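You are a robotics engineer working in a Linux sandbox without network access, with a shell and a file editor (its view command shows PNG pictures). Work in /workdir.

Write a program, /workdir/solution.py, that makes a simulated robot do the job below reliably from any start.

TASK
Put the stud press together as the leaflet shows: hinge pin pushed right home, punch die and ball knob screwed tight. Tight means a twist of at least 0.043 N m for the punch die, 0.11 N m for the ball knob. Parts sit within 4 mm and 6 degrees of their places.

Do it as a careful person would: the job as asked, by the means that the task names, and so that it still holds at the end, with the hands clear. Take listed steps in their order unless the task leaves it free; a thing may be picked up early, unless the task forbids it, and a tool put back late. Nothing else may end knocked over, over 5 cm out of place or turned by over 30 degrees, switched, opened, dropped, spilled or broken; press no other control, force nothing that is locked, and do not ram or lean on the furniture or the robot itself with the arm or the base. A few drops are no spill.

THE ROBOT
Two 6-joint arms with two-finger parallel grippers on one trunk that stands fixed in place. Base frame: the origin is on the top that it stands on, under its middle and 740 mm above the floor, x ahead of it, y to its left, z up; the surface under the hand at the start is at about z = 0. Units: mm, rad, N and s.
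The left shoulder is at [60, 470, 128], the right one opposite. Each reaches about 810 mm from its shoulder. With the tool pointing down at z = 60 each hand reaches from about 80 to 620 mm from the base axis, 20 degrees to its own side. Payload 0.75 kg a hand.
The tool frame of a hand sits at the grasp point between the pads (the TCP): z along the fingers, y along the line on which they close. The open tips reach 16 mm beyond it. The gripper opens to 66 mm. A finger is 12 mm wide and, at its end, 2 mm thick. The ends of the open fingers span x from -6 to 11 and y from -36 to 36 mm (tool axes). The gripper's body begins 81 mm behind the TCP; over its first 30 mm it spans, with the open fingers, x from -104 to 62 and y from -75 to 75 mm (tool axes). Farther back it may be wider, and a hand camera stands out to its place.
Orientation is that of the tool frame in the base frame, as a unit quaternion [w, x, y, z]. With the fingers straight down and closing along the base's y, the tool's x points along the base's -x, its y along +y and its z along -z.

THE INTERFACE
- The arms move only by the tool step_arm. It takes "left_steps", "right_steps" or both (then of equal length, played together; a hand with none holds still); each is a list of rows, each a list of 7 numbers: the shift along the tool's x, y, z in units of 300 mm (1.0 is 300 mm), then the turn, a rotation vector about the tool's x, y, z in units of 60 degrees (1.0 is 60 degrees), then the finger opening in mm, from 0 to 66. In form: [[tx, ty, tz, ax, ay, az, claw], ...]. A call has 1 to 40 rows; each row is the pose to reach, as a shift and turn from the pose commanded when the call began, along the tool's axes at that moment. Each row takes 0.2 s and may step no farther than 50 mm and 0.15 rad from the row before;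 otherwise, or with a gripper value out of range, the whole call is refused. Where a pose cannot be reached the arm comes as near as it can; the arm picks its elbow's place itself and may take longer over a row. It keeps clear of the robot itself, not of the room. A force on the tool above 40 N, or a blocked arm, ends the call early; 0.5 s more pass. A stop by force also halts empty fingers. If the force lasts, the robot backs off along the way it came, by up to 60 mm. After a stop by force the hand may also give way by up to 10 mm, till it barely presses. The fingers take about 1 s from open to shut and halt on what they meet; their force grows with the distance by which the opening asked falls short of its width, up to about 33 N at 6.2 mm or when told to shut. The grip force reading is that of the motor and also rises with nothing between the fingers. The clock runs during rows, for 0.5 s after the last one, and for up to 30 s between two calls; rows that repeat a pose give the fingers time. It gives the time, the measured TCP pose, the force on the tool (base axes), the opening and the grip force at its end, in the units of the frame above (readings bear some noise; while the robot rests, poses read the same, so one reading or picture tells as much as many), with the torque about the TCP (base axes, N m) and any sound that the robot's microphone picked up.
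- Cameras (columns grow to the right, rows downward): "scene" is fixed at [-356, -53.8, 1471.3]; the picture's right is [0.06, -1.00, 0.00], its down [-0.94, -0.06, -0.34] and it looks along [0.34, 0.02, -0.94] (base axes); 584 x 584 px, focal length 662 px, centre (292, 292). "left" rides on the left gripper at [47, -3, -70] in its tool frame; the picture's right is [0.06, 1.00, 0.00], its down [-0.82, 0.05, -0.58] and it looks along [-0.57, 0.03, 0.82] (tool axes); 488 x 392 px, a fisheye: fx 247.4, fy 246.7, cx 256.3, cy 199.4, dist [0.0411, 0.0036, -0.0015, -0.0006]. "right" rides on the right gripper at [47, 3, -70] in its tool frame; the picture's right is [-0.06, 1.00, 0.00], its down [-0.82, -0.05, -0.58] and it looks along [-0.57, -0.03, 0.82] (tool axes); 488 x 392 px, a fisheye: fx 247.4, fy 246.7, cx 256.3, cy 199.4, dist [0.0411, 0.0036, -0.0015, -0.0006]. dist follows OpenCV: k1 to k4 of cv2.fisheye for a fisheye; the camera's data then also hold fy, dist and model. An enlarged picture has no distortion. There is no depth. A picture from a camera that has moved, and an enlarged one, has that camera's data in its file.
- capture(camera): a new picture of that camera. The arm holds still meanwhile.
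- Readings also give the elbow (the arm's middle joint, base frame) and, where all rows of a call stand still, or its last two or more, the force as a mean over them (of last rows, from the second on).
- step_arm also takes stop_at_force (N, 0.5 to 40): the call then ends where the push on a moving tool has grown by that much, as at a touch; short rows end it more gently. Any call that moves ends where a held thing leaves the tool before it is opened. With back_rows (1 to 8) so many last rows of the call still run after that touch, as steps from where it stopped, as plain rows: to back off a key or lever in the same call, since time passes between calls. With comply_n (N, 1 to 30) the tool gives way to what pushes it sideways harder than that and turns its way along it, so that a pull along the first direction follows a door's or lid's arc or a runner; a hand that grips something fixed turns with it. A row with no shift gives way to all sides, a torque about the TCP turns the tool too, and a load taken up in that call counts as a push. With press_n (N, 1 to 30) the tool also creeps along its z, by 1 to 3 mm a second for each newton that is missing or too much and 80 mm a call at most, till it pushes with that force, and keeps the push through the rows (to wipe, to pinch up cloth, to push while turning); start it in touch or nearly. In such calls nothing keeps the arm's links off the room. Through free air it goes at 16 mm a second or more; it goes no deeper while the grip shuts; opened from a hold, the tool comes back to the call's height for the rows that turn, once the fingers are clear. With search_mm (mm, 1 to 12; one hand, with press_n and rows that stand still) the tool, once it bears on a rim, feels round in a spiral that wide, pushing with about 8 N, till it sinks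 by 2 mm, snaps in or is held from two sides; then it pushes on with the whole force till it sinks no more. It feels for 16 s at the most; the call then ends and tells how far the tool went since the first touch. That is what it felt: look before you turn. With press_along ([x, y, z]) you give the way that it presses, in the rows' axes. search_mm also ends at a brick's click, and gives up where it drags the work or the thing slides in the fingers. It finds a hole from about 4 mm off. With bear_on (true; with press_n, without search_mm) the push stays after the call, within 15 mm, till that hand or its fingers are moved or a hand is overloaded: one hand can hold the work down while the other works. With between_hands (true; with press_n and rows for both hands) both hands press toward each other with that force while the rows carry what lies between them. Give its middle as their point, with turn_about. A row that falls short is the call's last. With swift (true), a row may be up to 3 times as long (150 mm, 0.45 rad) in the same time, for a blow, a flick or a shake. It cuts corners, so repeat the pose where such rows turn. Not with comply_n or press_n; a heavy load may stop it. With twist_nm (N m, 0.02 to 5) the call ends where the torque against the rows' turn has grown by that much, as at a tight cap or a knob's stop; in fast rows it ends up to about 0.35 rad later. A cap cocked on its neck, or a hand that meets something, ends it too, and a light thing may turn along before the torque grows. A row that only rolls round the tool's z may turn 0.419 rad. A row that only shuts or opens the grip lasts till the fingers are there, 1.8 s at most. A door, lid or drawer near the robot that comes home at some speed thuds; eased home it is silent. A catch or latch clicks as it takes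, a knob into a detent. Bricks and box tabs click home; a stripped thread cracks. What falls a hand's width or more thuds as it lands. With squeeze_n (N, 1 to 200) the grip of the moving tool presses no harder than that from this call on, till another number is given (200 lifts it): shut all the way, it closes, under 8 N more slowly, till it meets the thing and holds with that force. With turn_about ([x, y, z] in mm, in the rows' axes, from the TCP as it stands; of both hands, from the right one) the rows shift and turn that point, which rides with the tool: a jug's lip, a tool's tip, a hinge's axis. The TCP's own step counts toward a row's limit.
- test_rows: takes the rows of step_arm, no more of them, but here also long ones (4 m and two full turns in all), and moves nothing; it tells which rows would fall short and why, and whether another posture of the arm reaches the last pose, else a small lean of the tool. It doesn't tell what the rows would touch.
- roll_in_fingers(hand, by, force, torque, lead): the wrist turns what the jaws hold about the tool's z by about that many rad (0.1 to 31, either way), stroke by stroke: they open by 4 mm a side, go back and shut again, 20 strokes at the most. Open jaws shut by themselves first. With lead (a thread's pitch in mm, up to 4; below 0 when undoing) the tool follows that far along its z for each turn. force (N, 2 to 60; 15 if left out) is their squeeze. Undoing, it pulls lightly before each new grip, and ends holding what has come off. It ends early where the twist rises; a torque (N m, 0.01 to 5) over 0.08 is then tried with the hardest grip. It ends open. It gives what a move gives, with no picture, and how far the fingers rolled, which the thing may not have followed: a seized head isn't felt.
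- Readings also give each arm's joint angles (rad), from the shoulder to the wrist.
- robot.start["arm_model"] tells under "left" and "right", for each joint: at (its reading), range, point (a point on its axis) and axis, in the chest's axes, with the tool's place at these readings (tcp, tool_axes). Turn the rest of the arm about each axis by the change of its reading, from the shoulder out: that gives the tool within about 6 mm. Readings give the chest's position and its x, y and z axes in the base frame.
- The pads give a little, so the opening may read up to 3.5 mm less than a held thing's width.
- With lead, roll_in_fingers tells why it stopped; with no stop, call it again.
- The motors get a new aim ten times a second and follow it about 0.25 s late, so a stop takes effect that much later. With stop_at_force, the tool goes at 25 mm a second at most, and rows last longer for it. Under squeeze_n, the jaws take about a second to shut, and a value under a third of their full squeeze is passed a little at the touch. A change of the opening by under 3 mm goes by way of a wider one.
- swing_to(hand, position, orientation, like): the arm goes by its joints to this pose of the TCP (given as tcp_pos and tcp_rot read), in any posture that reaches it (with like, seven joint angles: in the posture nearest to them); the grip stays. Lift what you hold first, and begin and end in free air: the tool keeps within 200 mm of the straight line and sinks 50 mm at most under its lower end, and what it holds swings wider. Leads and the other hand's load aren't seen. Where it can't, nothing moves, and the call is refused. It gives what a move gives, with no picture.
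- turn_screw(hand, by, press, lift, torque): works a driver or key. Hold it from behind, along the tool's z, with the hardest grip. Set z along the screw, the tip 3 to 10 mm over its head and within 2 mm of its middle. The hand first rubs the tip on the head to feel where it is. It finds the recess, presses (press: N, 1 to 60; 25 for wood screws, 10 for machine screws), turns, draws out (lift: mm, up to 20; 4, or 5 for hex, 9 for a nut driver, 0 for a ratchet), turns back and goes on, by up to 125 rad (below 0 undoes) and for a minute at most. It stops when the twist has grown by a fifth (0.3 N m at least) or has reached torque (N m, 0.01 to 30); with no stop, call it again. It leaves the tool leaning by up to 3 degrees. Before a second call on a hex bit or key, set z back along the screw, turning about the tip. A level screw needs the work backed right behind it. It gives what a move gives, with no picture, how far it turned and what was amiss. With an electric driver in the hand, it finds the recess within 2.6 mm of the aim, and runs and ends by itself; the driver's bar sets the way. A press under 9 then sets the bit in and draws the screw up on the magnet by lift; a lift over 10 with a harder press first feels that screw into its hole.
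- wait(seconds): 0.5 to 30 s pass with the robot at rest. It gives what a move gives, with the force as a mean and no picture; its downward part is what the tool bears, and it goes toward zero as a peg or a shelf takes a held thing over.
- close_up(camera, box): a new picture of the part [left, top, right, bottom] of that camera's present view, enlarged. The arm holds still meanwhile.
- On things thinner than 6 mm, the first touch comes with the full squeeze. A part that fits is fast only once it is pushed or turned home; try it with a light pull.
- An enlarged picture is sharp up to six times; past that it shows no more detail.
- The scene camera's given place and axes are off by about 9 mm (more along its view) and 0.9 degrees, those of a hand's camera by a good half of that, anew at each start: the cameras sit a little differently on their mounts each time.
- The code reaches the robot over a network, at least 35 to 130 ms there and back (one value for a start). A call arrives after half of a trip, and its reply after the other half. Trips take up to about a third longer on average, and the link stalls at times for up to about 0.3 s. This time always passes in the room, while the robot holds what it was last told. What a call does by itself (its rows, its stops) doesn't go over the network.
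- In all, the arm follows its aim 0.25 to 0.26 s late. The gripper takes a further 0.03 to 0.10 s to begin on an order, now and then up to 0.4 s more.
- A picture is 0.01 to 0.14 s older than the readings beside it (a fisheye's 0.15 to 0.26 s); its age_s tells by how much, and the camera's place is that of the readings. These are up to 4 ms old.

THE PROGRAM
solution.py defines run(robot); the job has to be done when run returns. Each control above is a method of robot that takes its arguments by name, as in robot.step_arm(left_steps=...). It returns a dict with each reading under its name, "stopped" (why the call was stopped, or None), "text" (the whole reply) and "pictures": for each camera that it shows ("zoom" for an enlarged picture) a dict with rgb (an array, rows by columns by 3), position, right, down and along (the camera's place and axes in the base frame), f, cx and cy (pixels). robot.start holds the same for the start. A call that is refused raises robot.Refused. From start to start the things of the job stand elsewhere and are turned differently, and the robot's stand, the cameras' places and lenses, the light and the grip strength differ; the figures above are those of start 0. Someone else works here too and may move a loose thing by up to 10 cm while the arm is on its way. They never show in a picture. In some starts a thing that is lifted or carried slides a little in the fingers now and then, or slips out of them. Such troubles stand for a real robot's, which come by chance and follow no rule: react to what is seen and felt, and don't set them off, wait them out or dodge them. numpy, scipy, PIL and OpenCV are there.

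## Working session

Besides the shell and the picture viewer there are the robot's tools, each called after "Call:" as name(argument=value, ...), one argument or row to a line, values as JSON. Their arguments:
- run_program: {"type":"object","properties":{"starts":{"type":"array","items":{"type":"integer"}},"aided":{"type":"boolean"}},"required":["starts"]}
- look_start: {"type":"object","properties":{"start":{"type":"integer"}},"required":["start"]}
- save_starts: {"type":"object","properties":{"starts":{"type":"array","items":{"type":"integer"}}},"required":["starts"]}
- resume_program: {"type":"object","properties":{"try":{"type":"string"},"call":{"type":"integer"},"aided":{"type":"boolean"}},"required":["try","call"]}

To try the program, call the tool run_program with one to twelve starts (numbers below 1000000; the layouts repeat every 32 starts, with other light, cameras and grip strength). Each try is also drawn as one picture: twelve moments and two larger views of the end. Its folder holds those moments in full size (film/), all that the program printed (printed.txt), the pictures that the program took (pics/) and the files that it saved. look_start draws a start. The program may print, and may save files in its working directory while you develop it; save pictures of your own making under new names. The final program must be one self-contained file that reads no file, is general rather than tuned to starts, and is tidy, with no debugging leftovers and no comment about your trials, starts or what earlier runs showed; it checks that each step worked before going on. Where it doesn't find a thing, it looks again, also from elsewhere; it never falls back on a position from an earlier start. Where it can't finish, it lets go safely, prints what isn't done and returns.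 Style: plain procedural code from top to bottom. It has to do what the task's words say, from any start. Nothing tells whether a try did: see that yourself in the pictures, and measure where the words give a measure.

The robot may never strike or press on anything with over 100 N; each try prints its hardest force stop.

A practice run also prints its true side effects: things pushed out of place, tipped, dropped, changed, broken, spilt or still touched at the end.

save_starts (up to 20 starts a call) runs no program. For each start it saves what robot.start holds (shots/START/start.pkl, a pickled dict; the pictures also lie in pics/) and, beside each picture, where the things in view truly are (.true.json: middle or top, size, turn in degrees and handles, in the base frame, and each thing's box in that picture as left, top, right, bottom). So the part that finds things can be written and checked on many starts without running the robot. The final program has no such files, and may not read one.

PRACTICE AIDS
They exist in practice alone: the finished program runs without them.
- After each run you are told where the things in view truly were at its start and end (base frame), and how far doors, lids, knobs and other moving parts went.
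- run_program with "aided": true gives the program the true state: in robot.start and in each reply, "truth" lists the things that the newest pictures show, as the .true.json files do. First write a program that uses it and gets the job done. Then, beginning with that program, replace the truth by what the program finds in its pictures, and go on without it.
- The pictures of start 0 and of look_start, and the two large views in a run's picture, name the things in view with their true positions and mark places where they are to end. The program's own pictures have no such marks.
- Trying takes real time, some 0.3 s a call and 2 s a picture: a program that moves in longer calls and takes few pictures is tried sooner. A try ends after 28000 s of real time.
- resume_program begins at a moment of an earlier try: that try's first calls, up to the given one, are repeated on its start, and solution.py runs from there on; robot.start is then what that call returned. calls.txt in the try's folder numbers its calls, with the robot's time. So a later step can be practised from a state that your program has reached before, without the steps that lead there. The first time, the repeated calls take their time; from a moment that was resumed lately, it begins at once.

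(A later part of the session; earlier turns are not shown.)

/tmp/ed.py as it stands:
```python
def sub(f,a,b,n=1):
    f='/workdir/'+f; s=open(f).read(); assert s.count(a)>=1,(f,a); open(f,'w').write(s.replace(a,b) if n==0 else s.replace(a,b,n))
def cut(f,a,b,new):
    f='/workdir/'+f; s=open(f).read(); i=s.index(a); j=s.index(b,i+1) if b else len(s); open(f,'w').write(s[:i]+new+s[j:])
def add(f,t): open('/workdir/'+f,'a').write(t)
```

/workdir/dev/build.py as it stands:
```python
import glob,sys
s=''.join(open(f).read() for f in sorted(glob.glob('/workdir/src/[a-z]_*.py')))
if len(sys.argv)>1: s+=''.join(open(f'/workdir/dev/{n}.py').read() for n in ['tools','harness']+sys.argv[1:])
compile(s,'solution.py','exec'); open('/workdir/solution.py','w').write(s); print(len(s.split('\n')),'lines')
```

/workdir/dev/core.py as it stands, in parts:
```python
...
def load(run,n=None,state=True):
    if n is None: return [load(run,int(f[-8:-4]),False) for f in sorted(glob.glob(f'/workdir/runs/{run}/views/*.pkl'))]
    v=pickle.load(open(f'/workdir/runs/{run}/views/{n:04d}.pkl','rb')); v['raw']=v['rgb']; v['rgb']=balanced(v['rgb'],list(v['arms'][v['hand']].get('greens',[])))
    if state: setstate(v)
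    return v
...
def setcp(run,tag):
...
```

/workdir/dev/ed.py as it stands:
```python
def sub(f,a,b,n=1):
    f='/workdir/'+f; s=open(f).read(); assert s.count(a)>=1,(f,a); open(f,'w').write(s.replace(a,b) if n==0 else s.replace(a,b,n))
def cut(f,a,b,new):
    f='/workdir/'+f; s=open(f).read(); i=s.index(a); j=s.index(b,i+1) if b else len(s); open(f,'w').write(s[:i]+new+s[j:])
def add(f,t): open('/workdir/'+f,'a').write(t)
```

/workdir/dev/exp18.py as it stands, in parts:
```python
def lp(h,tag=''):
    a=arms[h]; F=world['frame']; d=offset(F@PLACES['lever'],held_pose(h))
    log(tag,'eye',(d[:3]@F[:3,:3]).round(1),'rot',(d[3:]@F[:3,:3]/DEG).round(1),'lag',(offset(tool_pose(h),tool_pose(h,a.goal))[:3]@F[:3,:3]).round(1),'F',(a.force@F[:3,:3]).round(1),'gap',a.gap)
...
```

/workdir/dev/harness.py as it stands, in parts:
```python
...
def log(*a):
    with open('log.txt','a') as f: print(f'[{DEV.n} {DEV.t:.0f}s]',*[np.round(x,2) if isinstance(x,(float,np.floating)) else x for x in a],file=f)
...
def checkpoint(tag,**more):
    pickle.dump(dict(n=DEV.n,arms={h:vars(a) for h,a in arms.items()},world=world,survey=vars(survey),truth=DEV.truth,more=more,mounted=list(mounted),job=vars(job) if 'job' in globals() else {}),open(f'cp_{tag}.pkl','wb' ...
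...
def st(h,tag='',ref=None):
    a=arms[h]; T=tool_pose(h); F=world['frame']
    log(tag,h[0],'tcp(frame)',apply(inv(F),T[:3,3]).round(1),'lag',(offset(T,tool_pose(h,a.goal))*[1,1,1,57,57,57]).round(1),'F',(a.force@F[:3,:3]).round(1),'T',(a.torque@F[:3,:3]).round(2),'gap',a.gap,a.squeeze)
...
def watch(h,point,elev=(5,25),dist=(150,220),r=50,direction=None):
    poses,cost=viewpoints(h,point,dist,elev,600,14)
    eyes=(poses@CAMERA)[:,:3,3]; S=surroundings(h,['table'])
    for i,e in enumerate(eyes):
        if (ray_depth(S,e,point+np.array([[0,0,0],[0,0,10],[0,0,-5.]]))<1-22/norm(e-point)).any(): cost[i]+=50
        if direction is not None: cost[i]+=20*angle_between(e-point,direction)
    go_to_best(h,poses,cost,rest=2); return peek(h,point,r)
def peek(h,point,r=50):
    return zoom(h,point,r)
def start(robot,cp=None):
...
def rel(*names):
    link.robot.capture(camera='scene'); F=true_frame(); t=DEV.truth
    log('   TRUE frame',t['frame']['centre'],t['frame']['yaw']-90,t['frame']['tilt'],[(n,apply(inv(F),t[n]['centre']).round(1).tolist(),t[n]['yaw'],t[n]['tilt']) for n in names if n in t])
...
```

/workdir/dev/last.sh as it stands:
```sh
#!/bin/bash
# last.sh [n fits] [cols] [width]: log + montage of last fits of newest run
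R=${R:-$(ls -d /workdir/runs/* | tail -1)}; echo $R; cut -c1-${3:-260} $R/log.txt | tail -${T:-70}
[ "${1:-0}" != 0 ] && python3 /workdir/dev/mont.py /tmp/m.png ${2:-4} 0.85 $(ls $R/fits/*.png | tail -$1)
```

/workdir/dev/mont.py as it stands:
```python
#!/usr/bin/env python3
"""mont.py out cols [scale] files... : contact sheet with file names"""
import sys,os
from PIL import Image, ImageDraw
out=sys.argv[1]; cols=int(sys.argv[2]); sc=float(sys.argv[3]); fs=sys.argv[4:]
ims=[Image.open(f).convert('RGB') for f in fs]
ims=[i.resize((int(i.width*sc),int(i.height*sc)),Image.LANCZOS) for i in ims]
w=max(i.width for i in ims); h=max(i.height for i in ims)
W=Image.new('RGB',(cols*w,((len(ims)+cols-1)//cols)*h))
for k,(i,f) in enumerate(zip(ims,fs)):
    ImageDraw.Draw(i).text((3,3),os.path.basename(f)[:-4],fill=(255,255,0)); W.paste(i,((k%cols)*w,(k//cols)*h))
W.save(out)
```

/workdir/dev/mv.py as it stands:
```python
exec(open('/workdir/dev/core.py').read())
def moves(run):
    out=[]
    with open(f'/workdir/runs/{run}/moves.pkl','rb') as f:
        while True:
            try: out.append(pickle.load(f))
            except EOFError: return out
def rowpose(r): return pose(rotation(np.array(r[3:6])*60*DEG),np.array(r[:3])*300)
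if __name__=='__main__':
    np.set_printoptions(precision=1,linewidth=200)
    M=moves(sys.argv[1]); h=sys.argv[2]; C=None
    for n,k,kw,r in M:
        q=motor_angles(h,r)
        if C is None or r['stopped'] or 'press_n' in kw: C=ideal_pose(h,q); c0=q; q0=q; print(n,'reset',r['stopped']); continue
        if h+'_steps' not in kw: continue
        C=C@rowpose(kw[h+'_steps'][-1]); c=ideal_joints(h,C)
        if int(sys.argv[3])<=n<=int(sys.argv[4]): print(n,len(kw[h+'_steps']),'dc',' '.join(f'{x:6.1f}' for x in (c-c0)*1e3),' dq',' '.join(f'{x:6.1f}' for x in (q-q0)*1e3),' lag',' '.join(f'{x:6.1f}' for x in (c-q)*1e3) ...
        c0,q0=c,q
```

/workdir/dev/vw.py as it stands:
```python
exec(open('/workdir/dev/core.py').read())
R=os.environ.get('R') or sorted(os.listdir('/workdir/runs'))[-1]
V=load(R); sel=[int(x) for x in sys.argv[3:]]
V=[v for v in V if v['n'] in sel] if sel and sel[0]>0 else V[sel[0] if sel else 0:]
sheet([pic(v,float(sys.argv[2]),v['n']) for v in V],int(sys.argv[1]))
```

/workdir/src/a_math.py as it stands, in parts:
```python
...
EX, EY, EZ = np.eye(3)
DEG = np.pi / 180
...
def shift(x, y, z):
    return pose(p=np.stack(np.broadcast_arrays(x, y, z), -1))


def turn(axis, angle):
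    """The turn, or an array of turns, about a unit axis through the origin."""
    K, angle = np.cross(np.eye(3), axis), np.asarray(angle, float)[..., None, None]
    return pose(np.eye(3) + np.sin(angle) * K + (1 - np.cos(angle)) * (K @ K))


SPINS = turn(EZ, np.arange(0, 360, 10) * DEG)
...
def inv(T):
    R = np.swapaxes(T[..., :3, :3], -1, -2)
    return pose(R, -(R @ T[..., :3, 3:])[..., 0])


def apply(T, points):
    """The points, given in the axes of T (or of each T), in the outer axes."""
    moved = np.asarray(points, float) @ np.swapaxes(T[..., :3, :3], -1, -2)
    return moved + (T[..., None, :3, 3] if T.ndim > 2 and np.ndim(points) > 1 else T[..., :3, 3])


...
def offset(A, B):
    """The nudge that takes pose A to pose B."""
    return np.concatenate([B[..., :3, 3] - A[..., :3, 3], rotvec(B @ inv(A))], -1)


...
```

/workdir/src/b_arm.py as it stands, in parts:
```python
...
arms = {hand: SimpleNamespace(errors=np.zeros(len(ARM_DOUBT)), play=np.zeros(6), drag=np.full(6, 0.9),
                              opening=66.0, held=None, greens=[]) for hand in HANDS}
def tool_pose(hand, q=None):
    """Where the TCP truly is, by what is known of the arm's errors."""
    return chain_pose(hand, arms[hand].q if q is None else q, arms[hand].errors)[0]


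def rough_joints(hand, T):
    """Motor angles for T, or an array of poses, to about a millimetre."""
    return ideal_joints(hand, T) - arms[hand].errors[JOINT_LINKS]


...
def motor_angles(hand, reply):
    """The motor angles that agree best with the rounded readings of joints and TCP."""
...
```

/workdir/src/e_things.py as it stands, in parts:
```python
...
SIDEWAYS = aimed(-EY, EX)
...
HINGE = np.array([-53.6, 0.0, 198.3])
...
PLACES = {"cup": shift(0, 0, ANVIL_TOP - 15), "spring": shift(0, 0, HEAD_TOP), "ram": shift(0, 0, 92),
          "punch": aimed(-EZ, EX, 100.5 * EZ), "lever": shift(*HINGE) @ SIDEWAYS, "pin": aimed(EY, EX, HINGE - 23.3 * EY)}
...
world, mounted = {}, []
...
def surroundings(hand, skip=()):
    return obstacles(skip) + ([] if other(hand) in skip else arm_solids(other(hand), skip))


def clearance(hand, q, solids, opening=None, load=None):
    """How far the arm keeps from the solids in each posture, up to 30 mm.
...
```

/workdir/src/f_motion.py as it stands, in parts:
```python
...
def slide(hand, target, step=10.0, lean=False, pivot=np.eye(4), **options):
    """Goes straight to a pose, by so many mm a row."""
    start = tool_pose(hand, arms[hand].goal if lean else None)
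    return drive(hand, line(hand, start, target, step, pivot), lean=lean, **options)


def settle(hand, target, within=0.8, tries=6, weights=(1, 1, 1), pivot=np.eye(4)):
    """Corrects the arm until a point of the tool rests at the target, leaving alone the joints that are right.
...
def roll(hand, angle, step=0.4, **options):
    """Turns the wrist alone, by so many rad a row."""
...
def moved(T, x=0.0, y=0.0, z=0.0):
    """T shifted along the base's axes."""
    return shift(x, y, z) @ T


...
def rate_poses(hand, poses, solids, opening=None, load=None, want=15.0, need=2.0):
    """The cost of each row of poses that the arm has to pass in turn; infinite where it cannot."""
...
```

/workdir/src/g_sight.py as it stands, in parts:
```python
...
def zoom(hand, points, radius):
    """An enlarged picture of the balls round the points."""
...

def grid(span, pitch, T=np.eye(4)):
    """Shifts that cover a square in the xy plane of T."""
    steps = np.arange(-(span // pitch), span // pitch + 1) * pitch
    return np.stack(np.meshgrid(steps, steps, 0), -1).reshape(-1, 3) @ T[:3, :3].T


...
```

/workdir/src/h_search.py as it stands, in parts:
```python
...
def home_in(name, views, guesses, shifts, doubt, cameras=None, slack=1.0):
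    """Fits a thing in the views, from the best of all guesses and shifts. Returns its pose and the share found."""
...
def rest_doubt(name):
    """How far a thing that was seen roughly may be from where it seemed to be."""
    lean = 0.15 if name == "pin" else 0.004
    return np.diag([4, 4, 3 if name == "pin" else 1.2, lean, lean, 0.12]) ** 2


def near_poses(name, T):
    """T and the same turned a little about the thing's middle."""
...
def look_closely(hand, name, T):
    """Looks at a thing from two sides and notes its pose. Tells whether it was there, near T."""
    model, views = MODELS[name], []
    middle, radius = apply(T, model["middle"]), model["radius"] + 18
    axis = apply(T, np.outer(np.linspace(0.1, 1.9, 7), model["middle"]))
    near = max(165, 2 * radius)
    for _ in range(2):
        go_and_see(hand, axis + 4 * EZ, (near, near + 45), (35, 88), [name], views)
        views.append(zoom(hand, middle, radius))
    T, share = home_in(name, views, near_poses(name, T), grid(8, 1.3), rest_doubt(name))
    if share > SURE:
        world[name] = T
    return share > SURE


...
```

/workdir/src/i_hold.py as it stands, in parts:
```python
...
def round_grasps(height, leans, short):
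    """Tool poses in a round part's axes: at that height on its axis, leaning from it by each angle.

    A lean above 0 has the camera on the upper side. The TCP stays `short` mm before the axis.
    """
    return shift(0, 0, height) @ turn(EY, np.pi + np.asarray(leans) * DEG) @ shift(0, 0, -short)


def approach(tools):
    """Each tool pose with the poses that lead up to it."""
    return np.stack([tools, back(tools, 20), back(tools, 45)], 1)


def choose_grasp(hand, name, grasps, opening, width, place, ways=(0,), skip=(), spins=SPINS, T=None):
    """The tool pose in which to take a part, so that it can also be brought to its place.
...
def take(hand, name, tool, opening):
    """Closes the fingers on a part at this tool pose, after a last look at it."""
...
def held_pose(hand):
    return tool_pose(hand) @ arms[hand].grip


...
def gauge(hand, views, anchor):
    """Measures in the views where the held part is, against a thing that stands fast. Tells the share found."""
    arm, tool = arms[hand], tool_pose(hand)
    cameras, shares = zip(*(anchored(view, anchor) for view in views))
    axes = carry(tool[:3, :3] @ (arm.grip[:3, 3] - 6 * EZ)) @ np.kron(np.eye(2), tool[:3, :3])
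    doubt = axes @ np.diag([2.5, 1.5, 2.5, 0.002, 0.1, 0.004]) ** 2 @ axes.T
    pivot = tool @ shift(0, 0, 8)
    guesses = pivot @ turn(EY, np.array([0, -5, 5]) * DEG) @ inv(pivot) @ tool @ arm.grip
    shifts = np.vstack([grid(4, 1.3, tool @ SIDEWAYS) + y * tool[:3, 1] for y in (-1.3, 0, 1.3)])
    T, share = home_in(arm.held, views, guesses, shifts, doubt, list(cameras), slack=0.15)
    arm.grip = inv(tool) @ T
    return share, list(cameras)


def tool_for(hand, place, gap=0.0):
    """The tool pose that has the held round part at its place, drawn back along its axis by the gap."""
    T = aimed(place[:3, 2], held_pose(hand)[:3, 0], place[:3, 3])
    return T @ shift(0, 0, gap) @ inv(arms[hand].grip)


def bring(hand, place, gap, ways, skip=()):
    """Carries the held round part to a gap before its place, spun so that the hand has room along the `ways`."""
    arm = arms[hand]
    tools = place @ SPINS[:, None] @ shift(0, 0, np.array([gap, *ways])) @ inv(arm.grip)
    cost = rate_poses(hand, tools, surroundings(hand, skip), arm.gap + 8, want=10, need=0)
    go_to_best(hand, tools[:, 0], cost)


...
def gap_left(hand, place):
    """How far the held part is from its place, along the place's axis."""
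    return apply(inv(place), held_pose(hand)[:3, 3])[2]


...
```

View /tmp/m1.png

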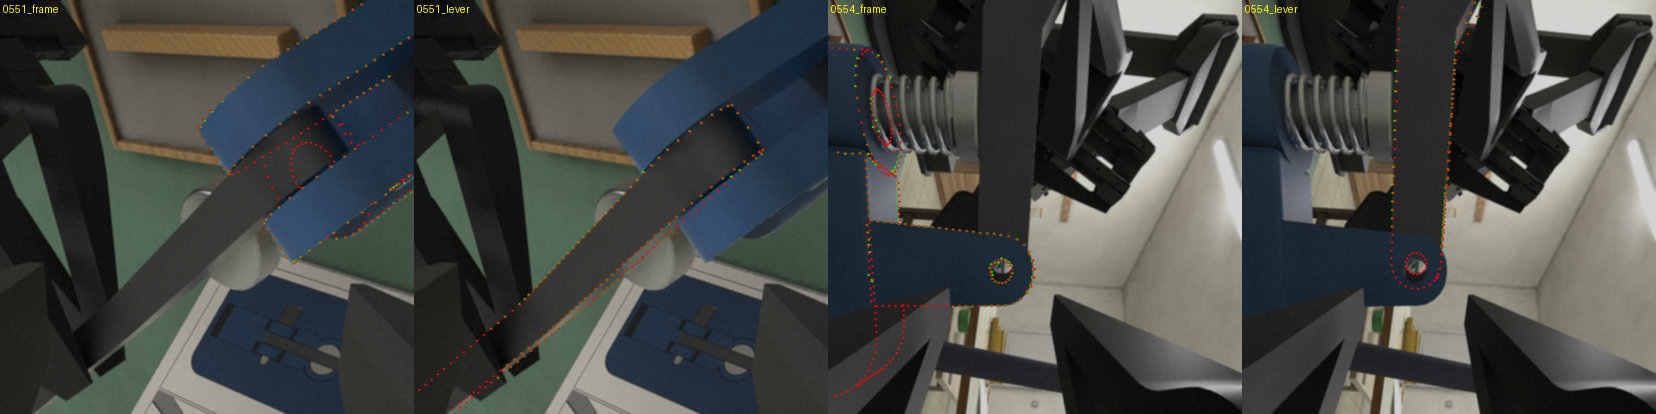

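```bash
cd /workdir
cat > dev/exp19.py <<'EOF'
def pp(h,tag=''):
    a=arms[h]; F=world['frame']; T=inv(F)@held_pose(h)
    log(tag,'tip',(T[:3,3]-HINGE+[0,23.3,0]).round(1),'axis',(T[:3,2]/DEG).round(1)[[0,2]],'lag',(offset(tool_pose(h),tool_pose(h,a.goal))[:3]@F[:3,:3]).round(1),'F',(a.force@F[:3,:3]).round(1),'gap',a.gap)
def run(robot):
    start(robot,'/workdir/runs/038_start12/cp_leverin.pkl'); h='left'; arm=arms[h]; R='right'
    F=world['frame']; place=F@PLACES['pin']; peek(h,apply(F,HINGE),20)
    log(look_closely(h,'pin',world['pin']))
    log([round(choose_grasp(h,'pin',round_grasps(49,[l],10),28,16,place,(8,45))[1],1) for l in (60,75,90,105,-60,-75,-90,-105)])
    tool,c=choose_grasp(h,'pin',round_grasps(49,[90,75],10),28,16,place,(8,45)); log(c,(inv(world['pin'])@tool).round(2))
    take(h,'pin',tool,28); st(h,'took'); slide(h,moved(tool_pose(h),z=25),5); rel('pin')
    bring(h,place,55,[42,8]); pp(h,'brought'); rel('pin','lever')
    settle(h,tool_for(h,place,44),1,4,pivot=arm.grip); checkpoint('pinline')
    see=lambda: zoom(h,[apply(F,HINGE),apply(held_pose(h),(0,0,50))],22)
    W=1-0.7*np.abs(place[:3,2])
    for k in range(5):
        log(gauge(h,[see()],'frame')[0]); pp(h,'gauged')
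        settle(h,tool_for(h,place,42),0.5,5,W,arm.grip); pp(h,'hover')
        slide(h,tool_for(h,place,31),2); pp(h,'TRY'); rel('pin','lever')
        if gap_left(h,place)<35: break
        slide(h,tool_for(h,place,44),2)
    else: return
    see()
    for g in (25,19,13,8):
        slide(h,tool_for(h,place,g),2,lean=True); pp(h,f'gap {g}'); rel('pin','lever'); st(R)
        if gap_left(h,place)>g+9: break
    see(); checkpoint('pinin')
EOF
python3 dev/build.py exp19
```

```text
1880 lines
```

Call:
resume_program(
  try="038_start12",
  call=561,
  aided=true,
)

```text
start 12: the program crashed; ended at 946 s after 5 calls; force stops 0; side effects: press lever is still touched; picture: runs/039_start12/film.png
truly, at the start (base frame, mm): stud press frame middle [230.0, 49.0, 105.0], turned 88.0 degrees; cup die middle [159.0, 269.0, 46.0], turned -92.0 degrees; return spring middle [156.0, 199.0, 61.0], turned -92.0 degrees; ram middle [2.0, 270.0, 48.0], turned -70.0 degrees; press lever middle [191.0, -204.0, 23.0], turned -67.0 degrees; hinge pin middle [202.0, 157.0, 16.0], turned -75.0 degrees; punch die middle [7.0, 183.0, 15.0], turned 9.0 degrees; ball knob middle [-15.0, -192.0, 16.0], turned 115.0 degrees; die tray middle [172.0, 233.0, 29.0], turned -92.0 degrees; stud press leaflet middle [460.0, 14.0, 133.0], turned -89.0 degrees; lever tray middle [179.0, -198.0, 9.0], turned -85.0 degrees
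truly, at the end (base frame, mm): stud press frame middle [195.0, 31.0, 105.0], turned 40.0 degrees; cup die middle [217.0, 4.0, 35.0], turned 72.0 degrees; return spring middle [218.0, 4.0, 165.0], turned 60.0 degrees; ram middle [217.0, 4.0, 140.0], turned 55.0 degrees; press lever middle [240.0, -20.0, 230.0], turned 41.0 degrees; hinge pin middle [201.0, 158.0, 16.0], turned -75.0 degrees; ball knob middle [-15.0, -192.0, 16.0], turned 115.0 degrees; die tray middle [171.0, 234.0, 29.0], turned -92.0 degrees; stud press leaflet middle [460.0, 14.0, 133.0], turned -89.0 degrees; lever tray middle [179.0, -198.0, 9.0], turned -85.0 degrees
Traceback (most recent call last):
  File "solution.py", line 1862, in run
    tool,c=choose_grasp(h,'pin',round_grasps(49,[90,75],10),28,16,place,(8,45)); log(c,(inv(world['pin'])@tool).round(2))
                                                                                        ~~~~~~~~~~~~~~~~~^~~~~
ValueError: matmul: Input operand 1 does not have enough dimensions (has 0, gufunc core with signature (n?,k),(k,m?)->(n?,m?) requires 1)
```

```bash
cd /workdir && T=100 dev/last.sh 8 4 220 ; cat $(ls -d runs/* | tail -1)/settle.txt; cp /tmp/m.png /tmp/m1.png; python3 dev/vw.py 4 0.85
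```

```text
/workdir/runs/039_start12
[566 946s]      fit pin [564, 566] 0.48 moved [-1.   1.3 -2.8 -1.2  1.4  1.3]
[566 946s] look_closely ('pin', np.False_)
[566 946s] False
[566 946s] [inf, inf, inf, np.float64(19.1), inf, inf, inf, inf]cat: runs/039_start12/settle.txt: No such file or directory
```

View /tmp/m.png

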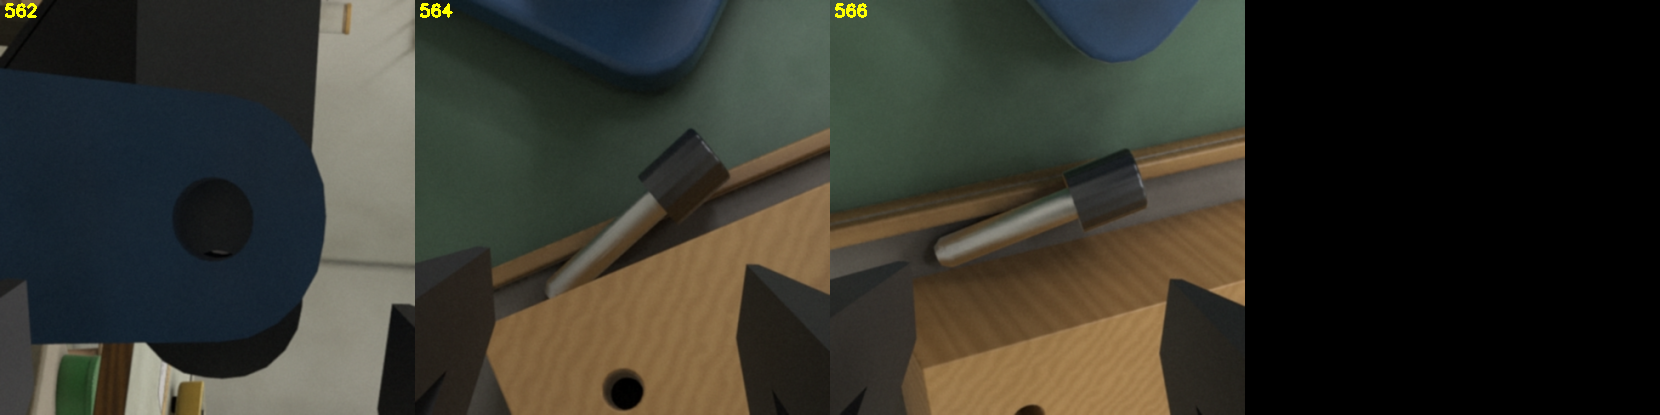

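```bash
cd /workdir && cat > /tmp/t.py <<'EOF'
exec(open('/workdir/dev/core.py').read())
d=setcp('038_start12','leverin'); q0=arms['right'].q.copy(); T0=tool_pose('right'); g0=arms['right'].gap
v=load('039_start12',562); print(((arms['right'].q-q0)*1e3).round(1),offset(T0,tool_pose('right')).round(2),g0,arms['right'].gap)
print(v['truth']['lever'],d['truth']['lever'])
d=setcp('032_start12','punchup'); q0=arms['left'].q.copy()
__name__='x'; exec(open('/workdir/dev/mv.py').read())
M=moves('033_start12'); print([(m[0],m[1]) for m in M][:3])
EOF
python3 /tmp/t.py; head -12 runs/039_start12/calls.txt; tail -12 runs/039_start12/calls.txt | cut -c1-200; python3 dev/mont.py /tmp/m.png 2 1.4 runs/039_start12/fits/*.png
```

```text
[-1.5 -3.2 -8.2 -0.2  6.5 -0.3] [ 1.18  0.51  5.28  0.01 -0.01 -0.01] 18.5 18.2
{'name': 'press lever', 'centre': [240.0, -21.0, 230.0], 'size': [10.0, 59.0, 215.0], 'yaw': 41.0, 'tilt': 61, 'foot_top_z': [151.0, 308.0]} {'name': 'press lever', 'centre': [245.0, -28.0, 229.0], 'size': [10.0, 59.0, 215.0], 'yaw': 40.0, 'tilt': 61, 'foot_top_z': [151.0, 308.0]}
[(351, 'step_arm'), (353, 'step_arm'), (354, 'step_arm')]
1 1.8 s step_arm
2 5.3 s step_arm
3 5.4 s capture
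4 13.9 s step_arm
5 14.0 s capture
6 22.9 s step_arm
7 24.3 s step_arm
8 24.4 s capture
9 29.6 s step_arm
10 29.7 s capture
11 34.3 s step_arm
12 34.4 s capture
555 933.2 s step_arm
556 934.3 s step_arm
557 935.4 s step_arm
558 936.4 s step_arm
559 937.4 s step_arm
560 937.5 s close_up
561 937.7 s capture
562 937.8 s close_up
563 942.8 s step_arm
564 942.9 s close_up
565 946.2 s step_arm
566 946.3 s close_up
```

View /tmp/m.png

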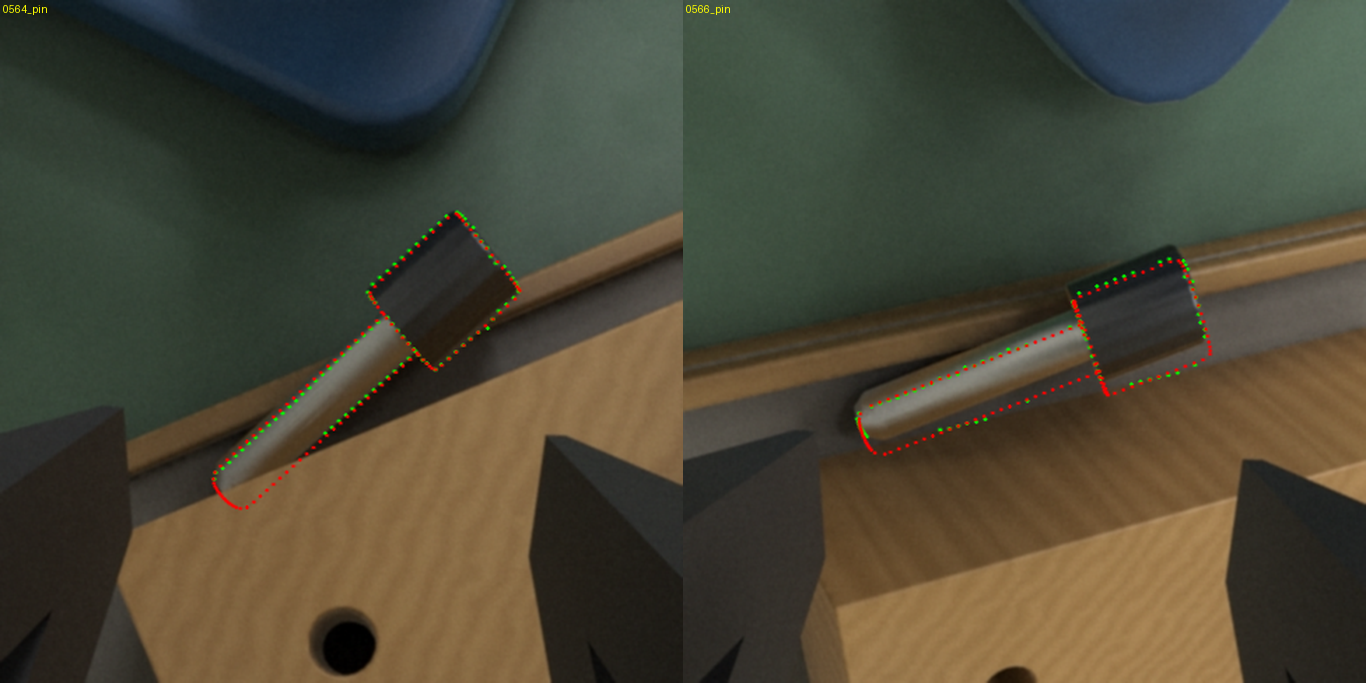

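```bash
cd /workdir && cat > /tmp/e.py <<'EOF'
exec(open('/workdir/dev/ed.py').read())
sub('src/g_sight.py','''def grid(span, pitch, T=np.eye(4)):
    """Shifts that cover a square in the xy plane of T."""
    steps = np.arange(-(span // pitch), span // pitch + 1) * pitch
    return np.stack(np.meshgrid(steps, steps, 0), -1).reshape(-1, 3) @ T[:3, :3].T
''','''def grid(span, pitch, T=np.eye(4), levels=(0,)):
    """Shifts that cover a square in the xy plane of T, at each of the levels."""
    steps = np.arange(-(span // pitch), span // pitch + 1) * pitch
    return np.stack(np.meshgrid(steps, steps, levels), -1).reshape(-1, 3) @ T[:3, :3].T
''')
sub('src/h_search.py','near_poses(name, T), grid(8, 1.3), rest_doubt(name))','near_poses(name, T), grid(8, 1.6, levels=(-4, -2, 0, 2, 4)), rest_doubt(name))')
sub('src/i_hold.py','np.vstack([grid(4, 1.3, tool @ SIDEWAYS) + y * tool[:3, 1] for y in (-1.3, 0, 1.3)])','grid(4, 1.3, tool @ SIDEWAYS, (-1.3, 0, 1.3))')
EOF
python3 /tmp/e.py
cat > /tmp/t.py <<'EOF'
exec(open('/workdir/dev/core.py').read())
V=[load('039_start12',n) for n in (564,566)]; T=world['pin']; t=time.time()
S,sh=home_in('pin',V,near_poses('pin',T),grid(8,1.6,levels=(-4,-2,0,2,4)),rest_doubt('pin')); print(sh,offset(T,S).round(2),time.time()-t,S.round(2),V[0]['truth']['pin'])
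world['pin']=S; h='left'; F=world['frame']; place=F@PLACES['pin']
for l in (45,60,75,90,105,120,-45,-60,-75,-90,-105,-120):
  out=[]
  for short in (10,13):
    g=round_grasps(49,[l],short)[0]
    for op in (28,22):
        out.append(rate_poses(h,approach(S@SPINS@g),surroundings(h,['pin']),op,want=8,need=0.5).min())
  print(l,np.round(out,1),[np.round(rate_poses(h,place@SPINS[:,None]@shift(0,0,np.array([w,45]))@g,surroundings(h,['pin']),24,want=8,need=0.5).min(),1) for w in (8,14)])
EOF
python3 /tmp/t.py
```

```text
0.7647058823529411 [-1.18  0.62 -3.66 -0.1   0.02  0.05] 0.2419729232788086 [[ -0.22   0.3   -0.93 228.25]
 [ -0.16  -0.95  -0.26 166.27]
 [ -0.96   0.09   0.26   9.86]
 [  0.     0.     0.     1.  ]] {'name': 'hinge pin', 'centre': [201.0, 158.0, 16.0], 'size': [16.0, 16.0, 56.0], 'yaw': -75.0, 'tilt': 77, 'foot_top_z': [1.0, 30.0]}
45 [inf inf inf inf] [np.float64(0.6), np.float64(0.6)]
60 [inf inf inf inf] [np.float64(0.5), np.float64(0.5)]
75 [inf inf inf inf] [np.float64(0.4), np.float64(0.4)]
90 [inf inf inf inf] [np.float64(0.3), np.float64(0.3)]
105 [15.   6.5 10.7  4.1] [np.float64(0.4), np.float64(0.3)]
120 [inf inf inf inf] [np.float64(4.1), np.float64(0.4)]
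-45 [inf inf inf inf] [np.float64(0.6), np.float64(0.6)]
-60 [inf inf inf inf] [np.float64(0.5), np.float64(0.5)]
-75 [inf inf inf inf] [np.float64(0.4), np.float64(0.4)]
-90 [inf inf inf inf] [np.float64(0.4), np.float64(0.4)]
-105 [inf inf inf inf] [np.float64(0.6), np.float64(0.5)]
-120 [inf inf inf inf] [np.float64(4.4), np.float64(0.7)]
```

```bash
cd /workdir && cat > /tmp/e.py <<'EOF'
exec(open('/workdir/dev/ed.py').read())
cut('src/i_hold.py','''    guesses = pivot @ turn(EY, np.array([0, -5, 5])''','def tool_for','''    for span, turns in ((4, (0, -4, 4)), (14, (0, -4, 4, -8, 8, -13, 13, -20, 20))):
        guesses = pivot @ turn(EY, np.array(turns) * DEG) @ inv(pivot) @ tool @ arm.grip
        shifts = grid(span, 1.3, tool @ SIDEWAYS, (-1.3, 0, 1.3))
        fits.append(home_in(arm.held, views, guesses, shifts, doubt * (span / 4) ** 2, list(cameras), slack=0.15))
        if fits[0][1] > 0.8:
            break
    T, share = fits[-1] if fits[-1][1] > fits[0][1] + 0.1 else fits[0]
    arm.grip = inv(tool) @ T
    return share, list(cameras)


''')
sub('src/i_hold.py','    pivot = tool @ shift(0, 0, 8)\n','    pivot, fits = tool @ shift(0, 0, 8), []\n')
sub('dev/exp19.py','round_grasps(49,[90,75],10),28,16','round_grasps(49,[90,97,105,112],12),24,16')
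sub('dev/exp19.py',"    log([round(choose","    #log([round(choose")
sub('dev/exp19.py',"take(h,'pin',tool,28)","take(h,'pin',tool,24)")
sub('dev/exp19.py',"    bring(h,place,55","""    watch(h,apply(F,HINGE+[25,0,5]),(0,25),(170,210),30,F[:3,1])
    for k in range(3):
        log(gauge(R,[zoom(h,apply(F,HINGE+np.array([[0,0,0],[100,0,20]])),25)],'frame')[0]); lp(R,'gauged')
        settle(R,F@PLACES['lever']@inv(arms[R].grip),0.6,5,pivot=arms[R].grip); lp(R,'settled')
    bring(h,place,55""")
add('dev/exp19.py',''.join(open('/workdir/dev/exp18.py').readlines()[:3]))
EOF
python3 /tmp/e.py; python3 dev/build.py exp19
```

```text
1891 lines
```

Call:
resume_program(
  try="038_start12",
  call=561,
  aided=true,
)

```text
start 12: the program crashed; ended at 968 s after 14 calls; force stops 0; side effects: press lever is still touched; picture: runs/040_start12/film.png
truly, at the start (base frame, mm): stud press frame middle [230.0, 49.0, 105.0], turned 88.0 degrees; cup die middle [159.0, 269.0, 46.0], turned -92.0 degrees; return spring middle [156.0, 199.0, 61.0], turned -92.0 degrees; ram middle [2.0, 270.0, 48.0], turned -70.0 degrees; press lever middle [191.0, -204.0, 23.0], turned -67.0 degrees; hinge pin middle [202.0, 157.0, 16.0], turned -75.0 degrees; punch die middle [7.0, 183.0, 15.0], turned 9.0 degrees; ball knob middle [-15.0, -192.0, 16.0], turned 115.0 degrees; die tray middle [172.0, 233.0, 29.0], turned -92.0 degrees; stud press leaflet middle [460.0, 14.0, 133.0], turned -89.0 degrees; lever tray middle [179.0, -198.0, 9.0], turned -85.0 degrees
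truly, at the end (base frame, mm): stud press frame middle [195.0, 31.0, 105.0], turned 40.0 degrees; cup die middle [217.0, 3.0, 35.0], turned 70.0 degrees; return spring middle [218.0, 4.0, 165.0], turned 60.0 degrees; ram middle [217.0, 4.0, 140.0], turned 55.0 degrees; press lever middle [239.0, -19.0, 230.0], turned 41.0 degrees; hinge pin middle [239.0, 28.0, 23.0], turned 24.0 degrees; punch die middle [217.0, 4.0, 85.0], turned -125.0 degrees; ball knob middle [-15.0, -192.0, 16.0], turned 115.0 degrees; die tray middle [171.0, 234.0, 29.0], turned -92.0 degrees; stud press leaflet middle [460.0, 14.0, 133.0], turned -89.0 degrees; lever tray middle [179.0, -198.0, 9.0], turned -85.0 degrees
Traceback (most recent call last):
  File "solution.py", line 1868, in run
    watch(h,apply(F,HINGE+[25,0,5]),(0,25),(170,210),30,F[:3,1])
    ~~~~~^^^^^^^^^^^^^^^^^^^^^^^^^^^^^^^^^^^^^^^^^^^^^^^^^^^^^^^
  File "solution.py", line 1809, in watch
    go_to_best(h,poses,cost,rest=2); return peek(h,point,r)
    ~~~~~~~~~~^^^^^^^^^^^^^^^^^^^^^
  File "solution.py", line 875, in go_to_best
    raise Setback(f"the {hand} arm was stopped on its way: {reply['stopped']}")
<run_path>.Setback: the left arm was stopped on its way: stopped in row 38 (left hand): the held thing left the tool; the commanded pose is now the measured one
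```

```bash
cd /workdir && T=100 dev/last.sh 12 4 220 ; cat $(ls -d runs/* | tail -1)/settle.txt
```

```text
/workdir/runs/040_start12
[566 946s]      fit pin [564, 566] 0.76 moved [-1.2  0.5 -3.5 -0.   2.9  1.6]
[566 946s] look_closely ('pin', np.True_)
[566 946s] True
[566 946s] 5.78 [[ -0.11  -0.5    0.86 -10.31]
 [  0.06  -0.87  -0.5    5.96]
 [  0.99   0.     0.12  47.54]
 [  0.     0.     0.     1.  ]]
[568 952s]      fit pin [568] 0.78 moved [ 0.7 -0.8  0.   0.  -0.1 -0.1]
[572 957s] took l tcp(frame) [-130.4   69.8   31.4] lag [ 0.2 -0.  -0.  -0.1  0.1 -0. ] F [ 7.3 -1.1 -0.7] T [-0.05 -0.13 -0.04] gap 14.5 20.3
[574 959s]    TRUE frame [195.0, 31.0, 105.0] -50.0 0 [('pin', [-129.2, 86.9, 40.0], -75.0, 77)]
[575 968s]    > step_arm {} stopped in row 38 (left hand): the held thing left the tool; the commanded pose is now the measured one ['heard: thud', 'stopped in row 38 (left hand): the held thing left the tool; the comman
567 l 2.5 2 0 True 1.4 1.4 [0.9 0.9 0.9 0.9 0.9 0.9]
569 l 1.2 3 0 True 0.4 0.4 [0.9 0.9 0.9 0.9 0.9 0.9]
570 l 1.0 3 1 True 1.4 1.0 [0.9  0.9  0.9  0.79 1.01 0.83]
```

View /tmp/m.png

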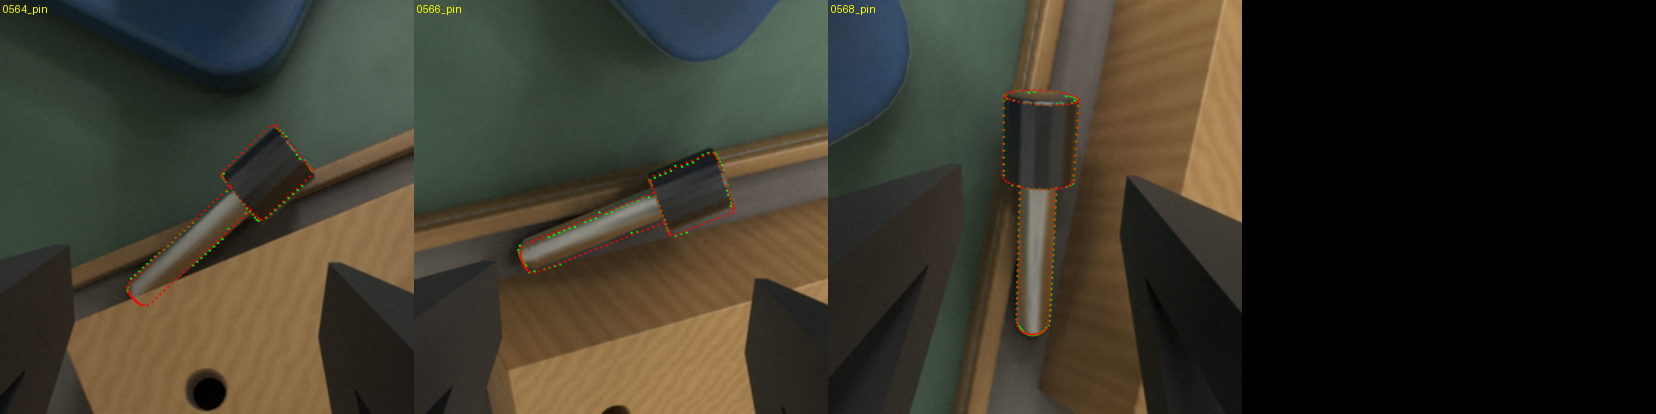

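```bash
cd /workdir && cat > /tmp/t.py <<'EOF'
__name__='x'; exec(open('/workdir/dev/mv.py').read())
v=load('040_start12',568); M=moves('040_start12'); h='left'; F=world['frame']
for n,k,kw,r in M[-3:]:
    q=motor_angles(h,r); T=tool_pose(h,q); print(n,len(kw[h+'_steps']),(inv(F)@T).round(2)[:3],r[h+'_finger_gap'],r[h+'_finger_force'],r['t'])
n,k,kw,r=M[-1]; C=tool_pose(h,motor_angles(h,M[-2][3]))
for i,row in enumerate(kw[h+'_steps']):
    T=C@rowpose(row); 
    if i%3==1: print(i,apply(inv(F),T[:3,3]).round(),(T[:3,2]@F[:3,:3]).round(2),(T[:3,1]@F[:3,:3]).round(2),clearance(h,rough_joints(h,T),surroundings(h,['pin']),15).round(1))
EOF
python3 /tmp/t.py
```

```text
572 2 [[  -0.32   -0.73   -0.6  -130.39]
 [  -0.88    0.46   -0.1    69.84]
 [   0.35    0.5    -0.79   31.38]] 14.5 20.3 956.9
573 6 [[  -0.32   -0.73   -0.6  -131.08]
 [  -0.88    0.47   -0.1    69.56]
 [   0.36    0.49   -0.79   55.98]] 14.5 20.8 958.8
575 40 [[ -0.71   0.7   -0.11 -69.49]
 [  0.51   0.4   -0.76 107.98]
 [ -0.49  -0.59  -0.64 192.27]] 0.0 16.6 967.6
1 [-130.   72.   57.] [-0.59 -0.12 -0.79] [-0.73  0.51  0.47] [8.2]
4 [-129.   73.   61.] [-0.59 -0.16 -0.79] [-0.7   0.59  0.4 ] [9.8]
7 [-127.   73.   66.] [-0.57 -0.2  -0.79] [-0.68  0.66  0.32] [12.4]
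10 [-124.   74.   71.] [-0.56 -0.24 -0.79] [-0.65  0.73  0.23] [12.8]
13 [-121.   75.   76.] [-0.54 -0.28 -0.79] [-0.61  0.78  0.14] [13.9]
16 [-118.   75.   82.] [-0.52 -0.32 -0.79] [-0.56  0.83  0.04] [15.7]
19 [-115.   77.   89.] [-0.5  -0.36 -0.79] [-0.5   0.86 -0.08] [19.]
22 [-110.   78.   98.] [-0.46 -0.41 -0.78] [-0.41  0.88 -0.22] [24.6]
25 [-102.   82.  115.] [-0.4  -0.5  -0.77] [-0.22  0.87 -0.45] [30.]
28 [-93.  88. 135.] [-0.32 -0.59 -0.74] [ 0.05  0.77 -0.63] [30.]
31 [-84.  95. 156.] [-0.23 -0.67 -0.71] [ 0.33  0.63 -0.7 ] [30.]
34 [-75. 103. 179.] [-0.14 -0.73 -0.67] [ 0.61  0.47 -0.64] [30.]
37 [-68. 113. 202.] [-0.05 -0.78 -0.62] [ 0.83  0.32 -0.46] [30.]
```

View /workdir/runs/040_start12/film.png

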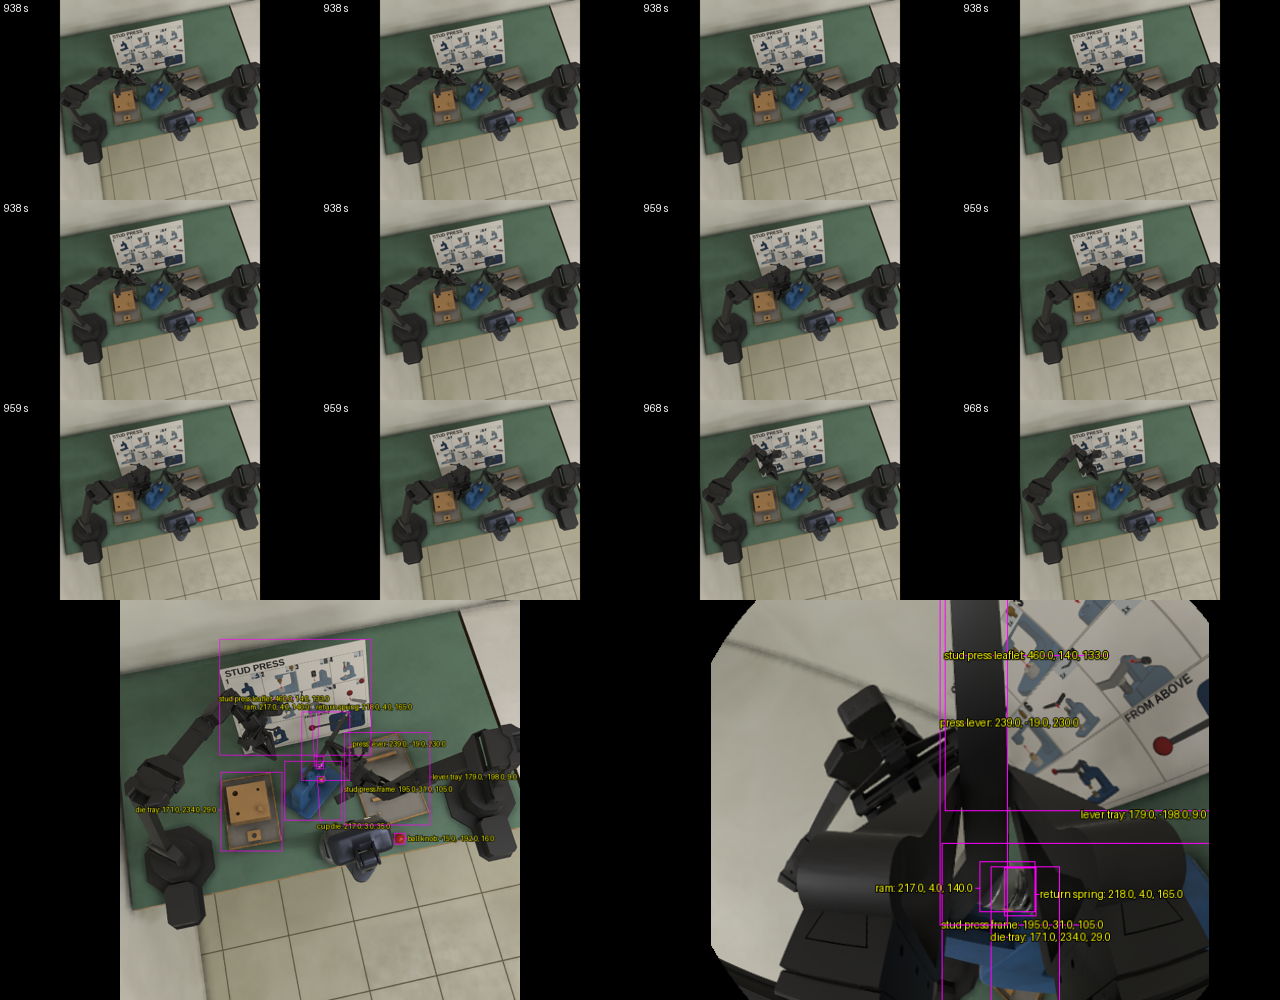

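```bash
cd /workdir && cat > /tmp/e.py <<'EOF'
exec(open('/workdir/dev/ed.py').read())
sub('dev/exp19.py',"    tool,c=choose_grasp(h,'pin',round_grasps(49,[90,97,105,112],12),24,16,place,(8,45));","""    for short in (6,8,10,12):
        tool,c=choose_grasp(h,'pin',round_grasps(48,[90,97,105,112],short),24,16,place,(8,45)); log(short,c)
        if c<20: break
    pass;""")
sub('dev/exp19.py',"slide(h,moved(tool_pose(h),z=25),5); rel('pin')","slide(h,moved(tool_pose(h),z=25),5); rel('pin'); peek(h,held_pose(h)[:3,3]+28*held_pose(h)[:3,2],45)")
EOF
python3 /tmp/e.py; python3 dev/build.py exp19
```

```text
1894 lines
```

Call:
resume_program(
  try="038_start12",
  call=561,
  aided=true,
)

```text
start 12: the program ran to its end; ended at 1017 s after 62 calls; force stops 0; side effects: press lever is still touched; press pin is still touched; picture: runs/041_start12/film.png
truly, at the start (base frame, mm): stud press frame middle [230.0, 49.0, 105.0], turned 88.0 degrees; cup die middle [159.0, 269.0, 46.0], turned -92.0 degrees; return spring middle [156.0, 199.0, 61.0], turned -92.0 degrees; ram middle [2.0, 270.0, 48.0], turned -70.0 degrees; press lever middle [191.0, -204.0, 23.0], turned -67.0 degrees; hinge pin middle [202.0, 157.0, 16.0], turned -75.0 degrees; punch die middle [7.0, 183.0, 15.0], turned 9.0 degrees; ball knob middle [-15.0, -192.0, 16.0], turned 115.0 degrees; die tray middle [172.0, 233.0, 29.0], turned -92.0 degrees; stud press leaflet middle [460.0, 14.0, 133.0], turned -89.0 degrees; lever tray middle [179.0, -198.0, 9.0], turned -85.0 degrees
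truly, at the end (base frame, mm): stud press frame middle [195.0, 31.0, 105.0], turned 40.0 degrees; cup die middle [217.0, 4.0, 35.0], turned 72.0 degrees; return spring middle [218.0, 4.0, 165.0], turned 60.0 degrees; ram middle [217.0, 4.0, 140.0], turned 55.0 degrees; press lever middle [242.0, -26.0, 230.0], turned 40.0 degrees; hinge pin middle [207.0, 64.0, 197.0], turned 128.0 degrees; punch die middle [217.0, 4.0, 85.0], turned -125.0 degrees; ball knob middle [-15.0, -192.0, 16.0], turned 115.0 degrees; die tray middle [171.0, 234.0, 29.0], turned -92.0 degrees; stud press leaflet middle [460.0, 14.0, 133.0], turned -89.0 degrees; lever tray middle [179.0, -198.0, 9.0], turned -85.0 degrees
```

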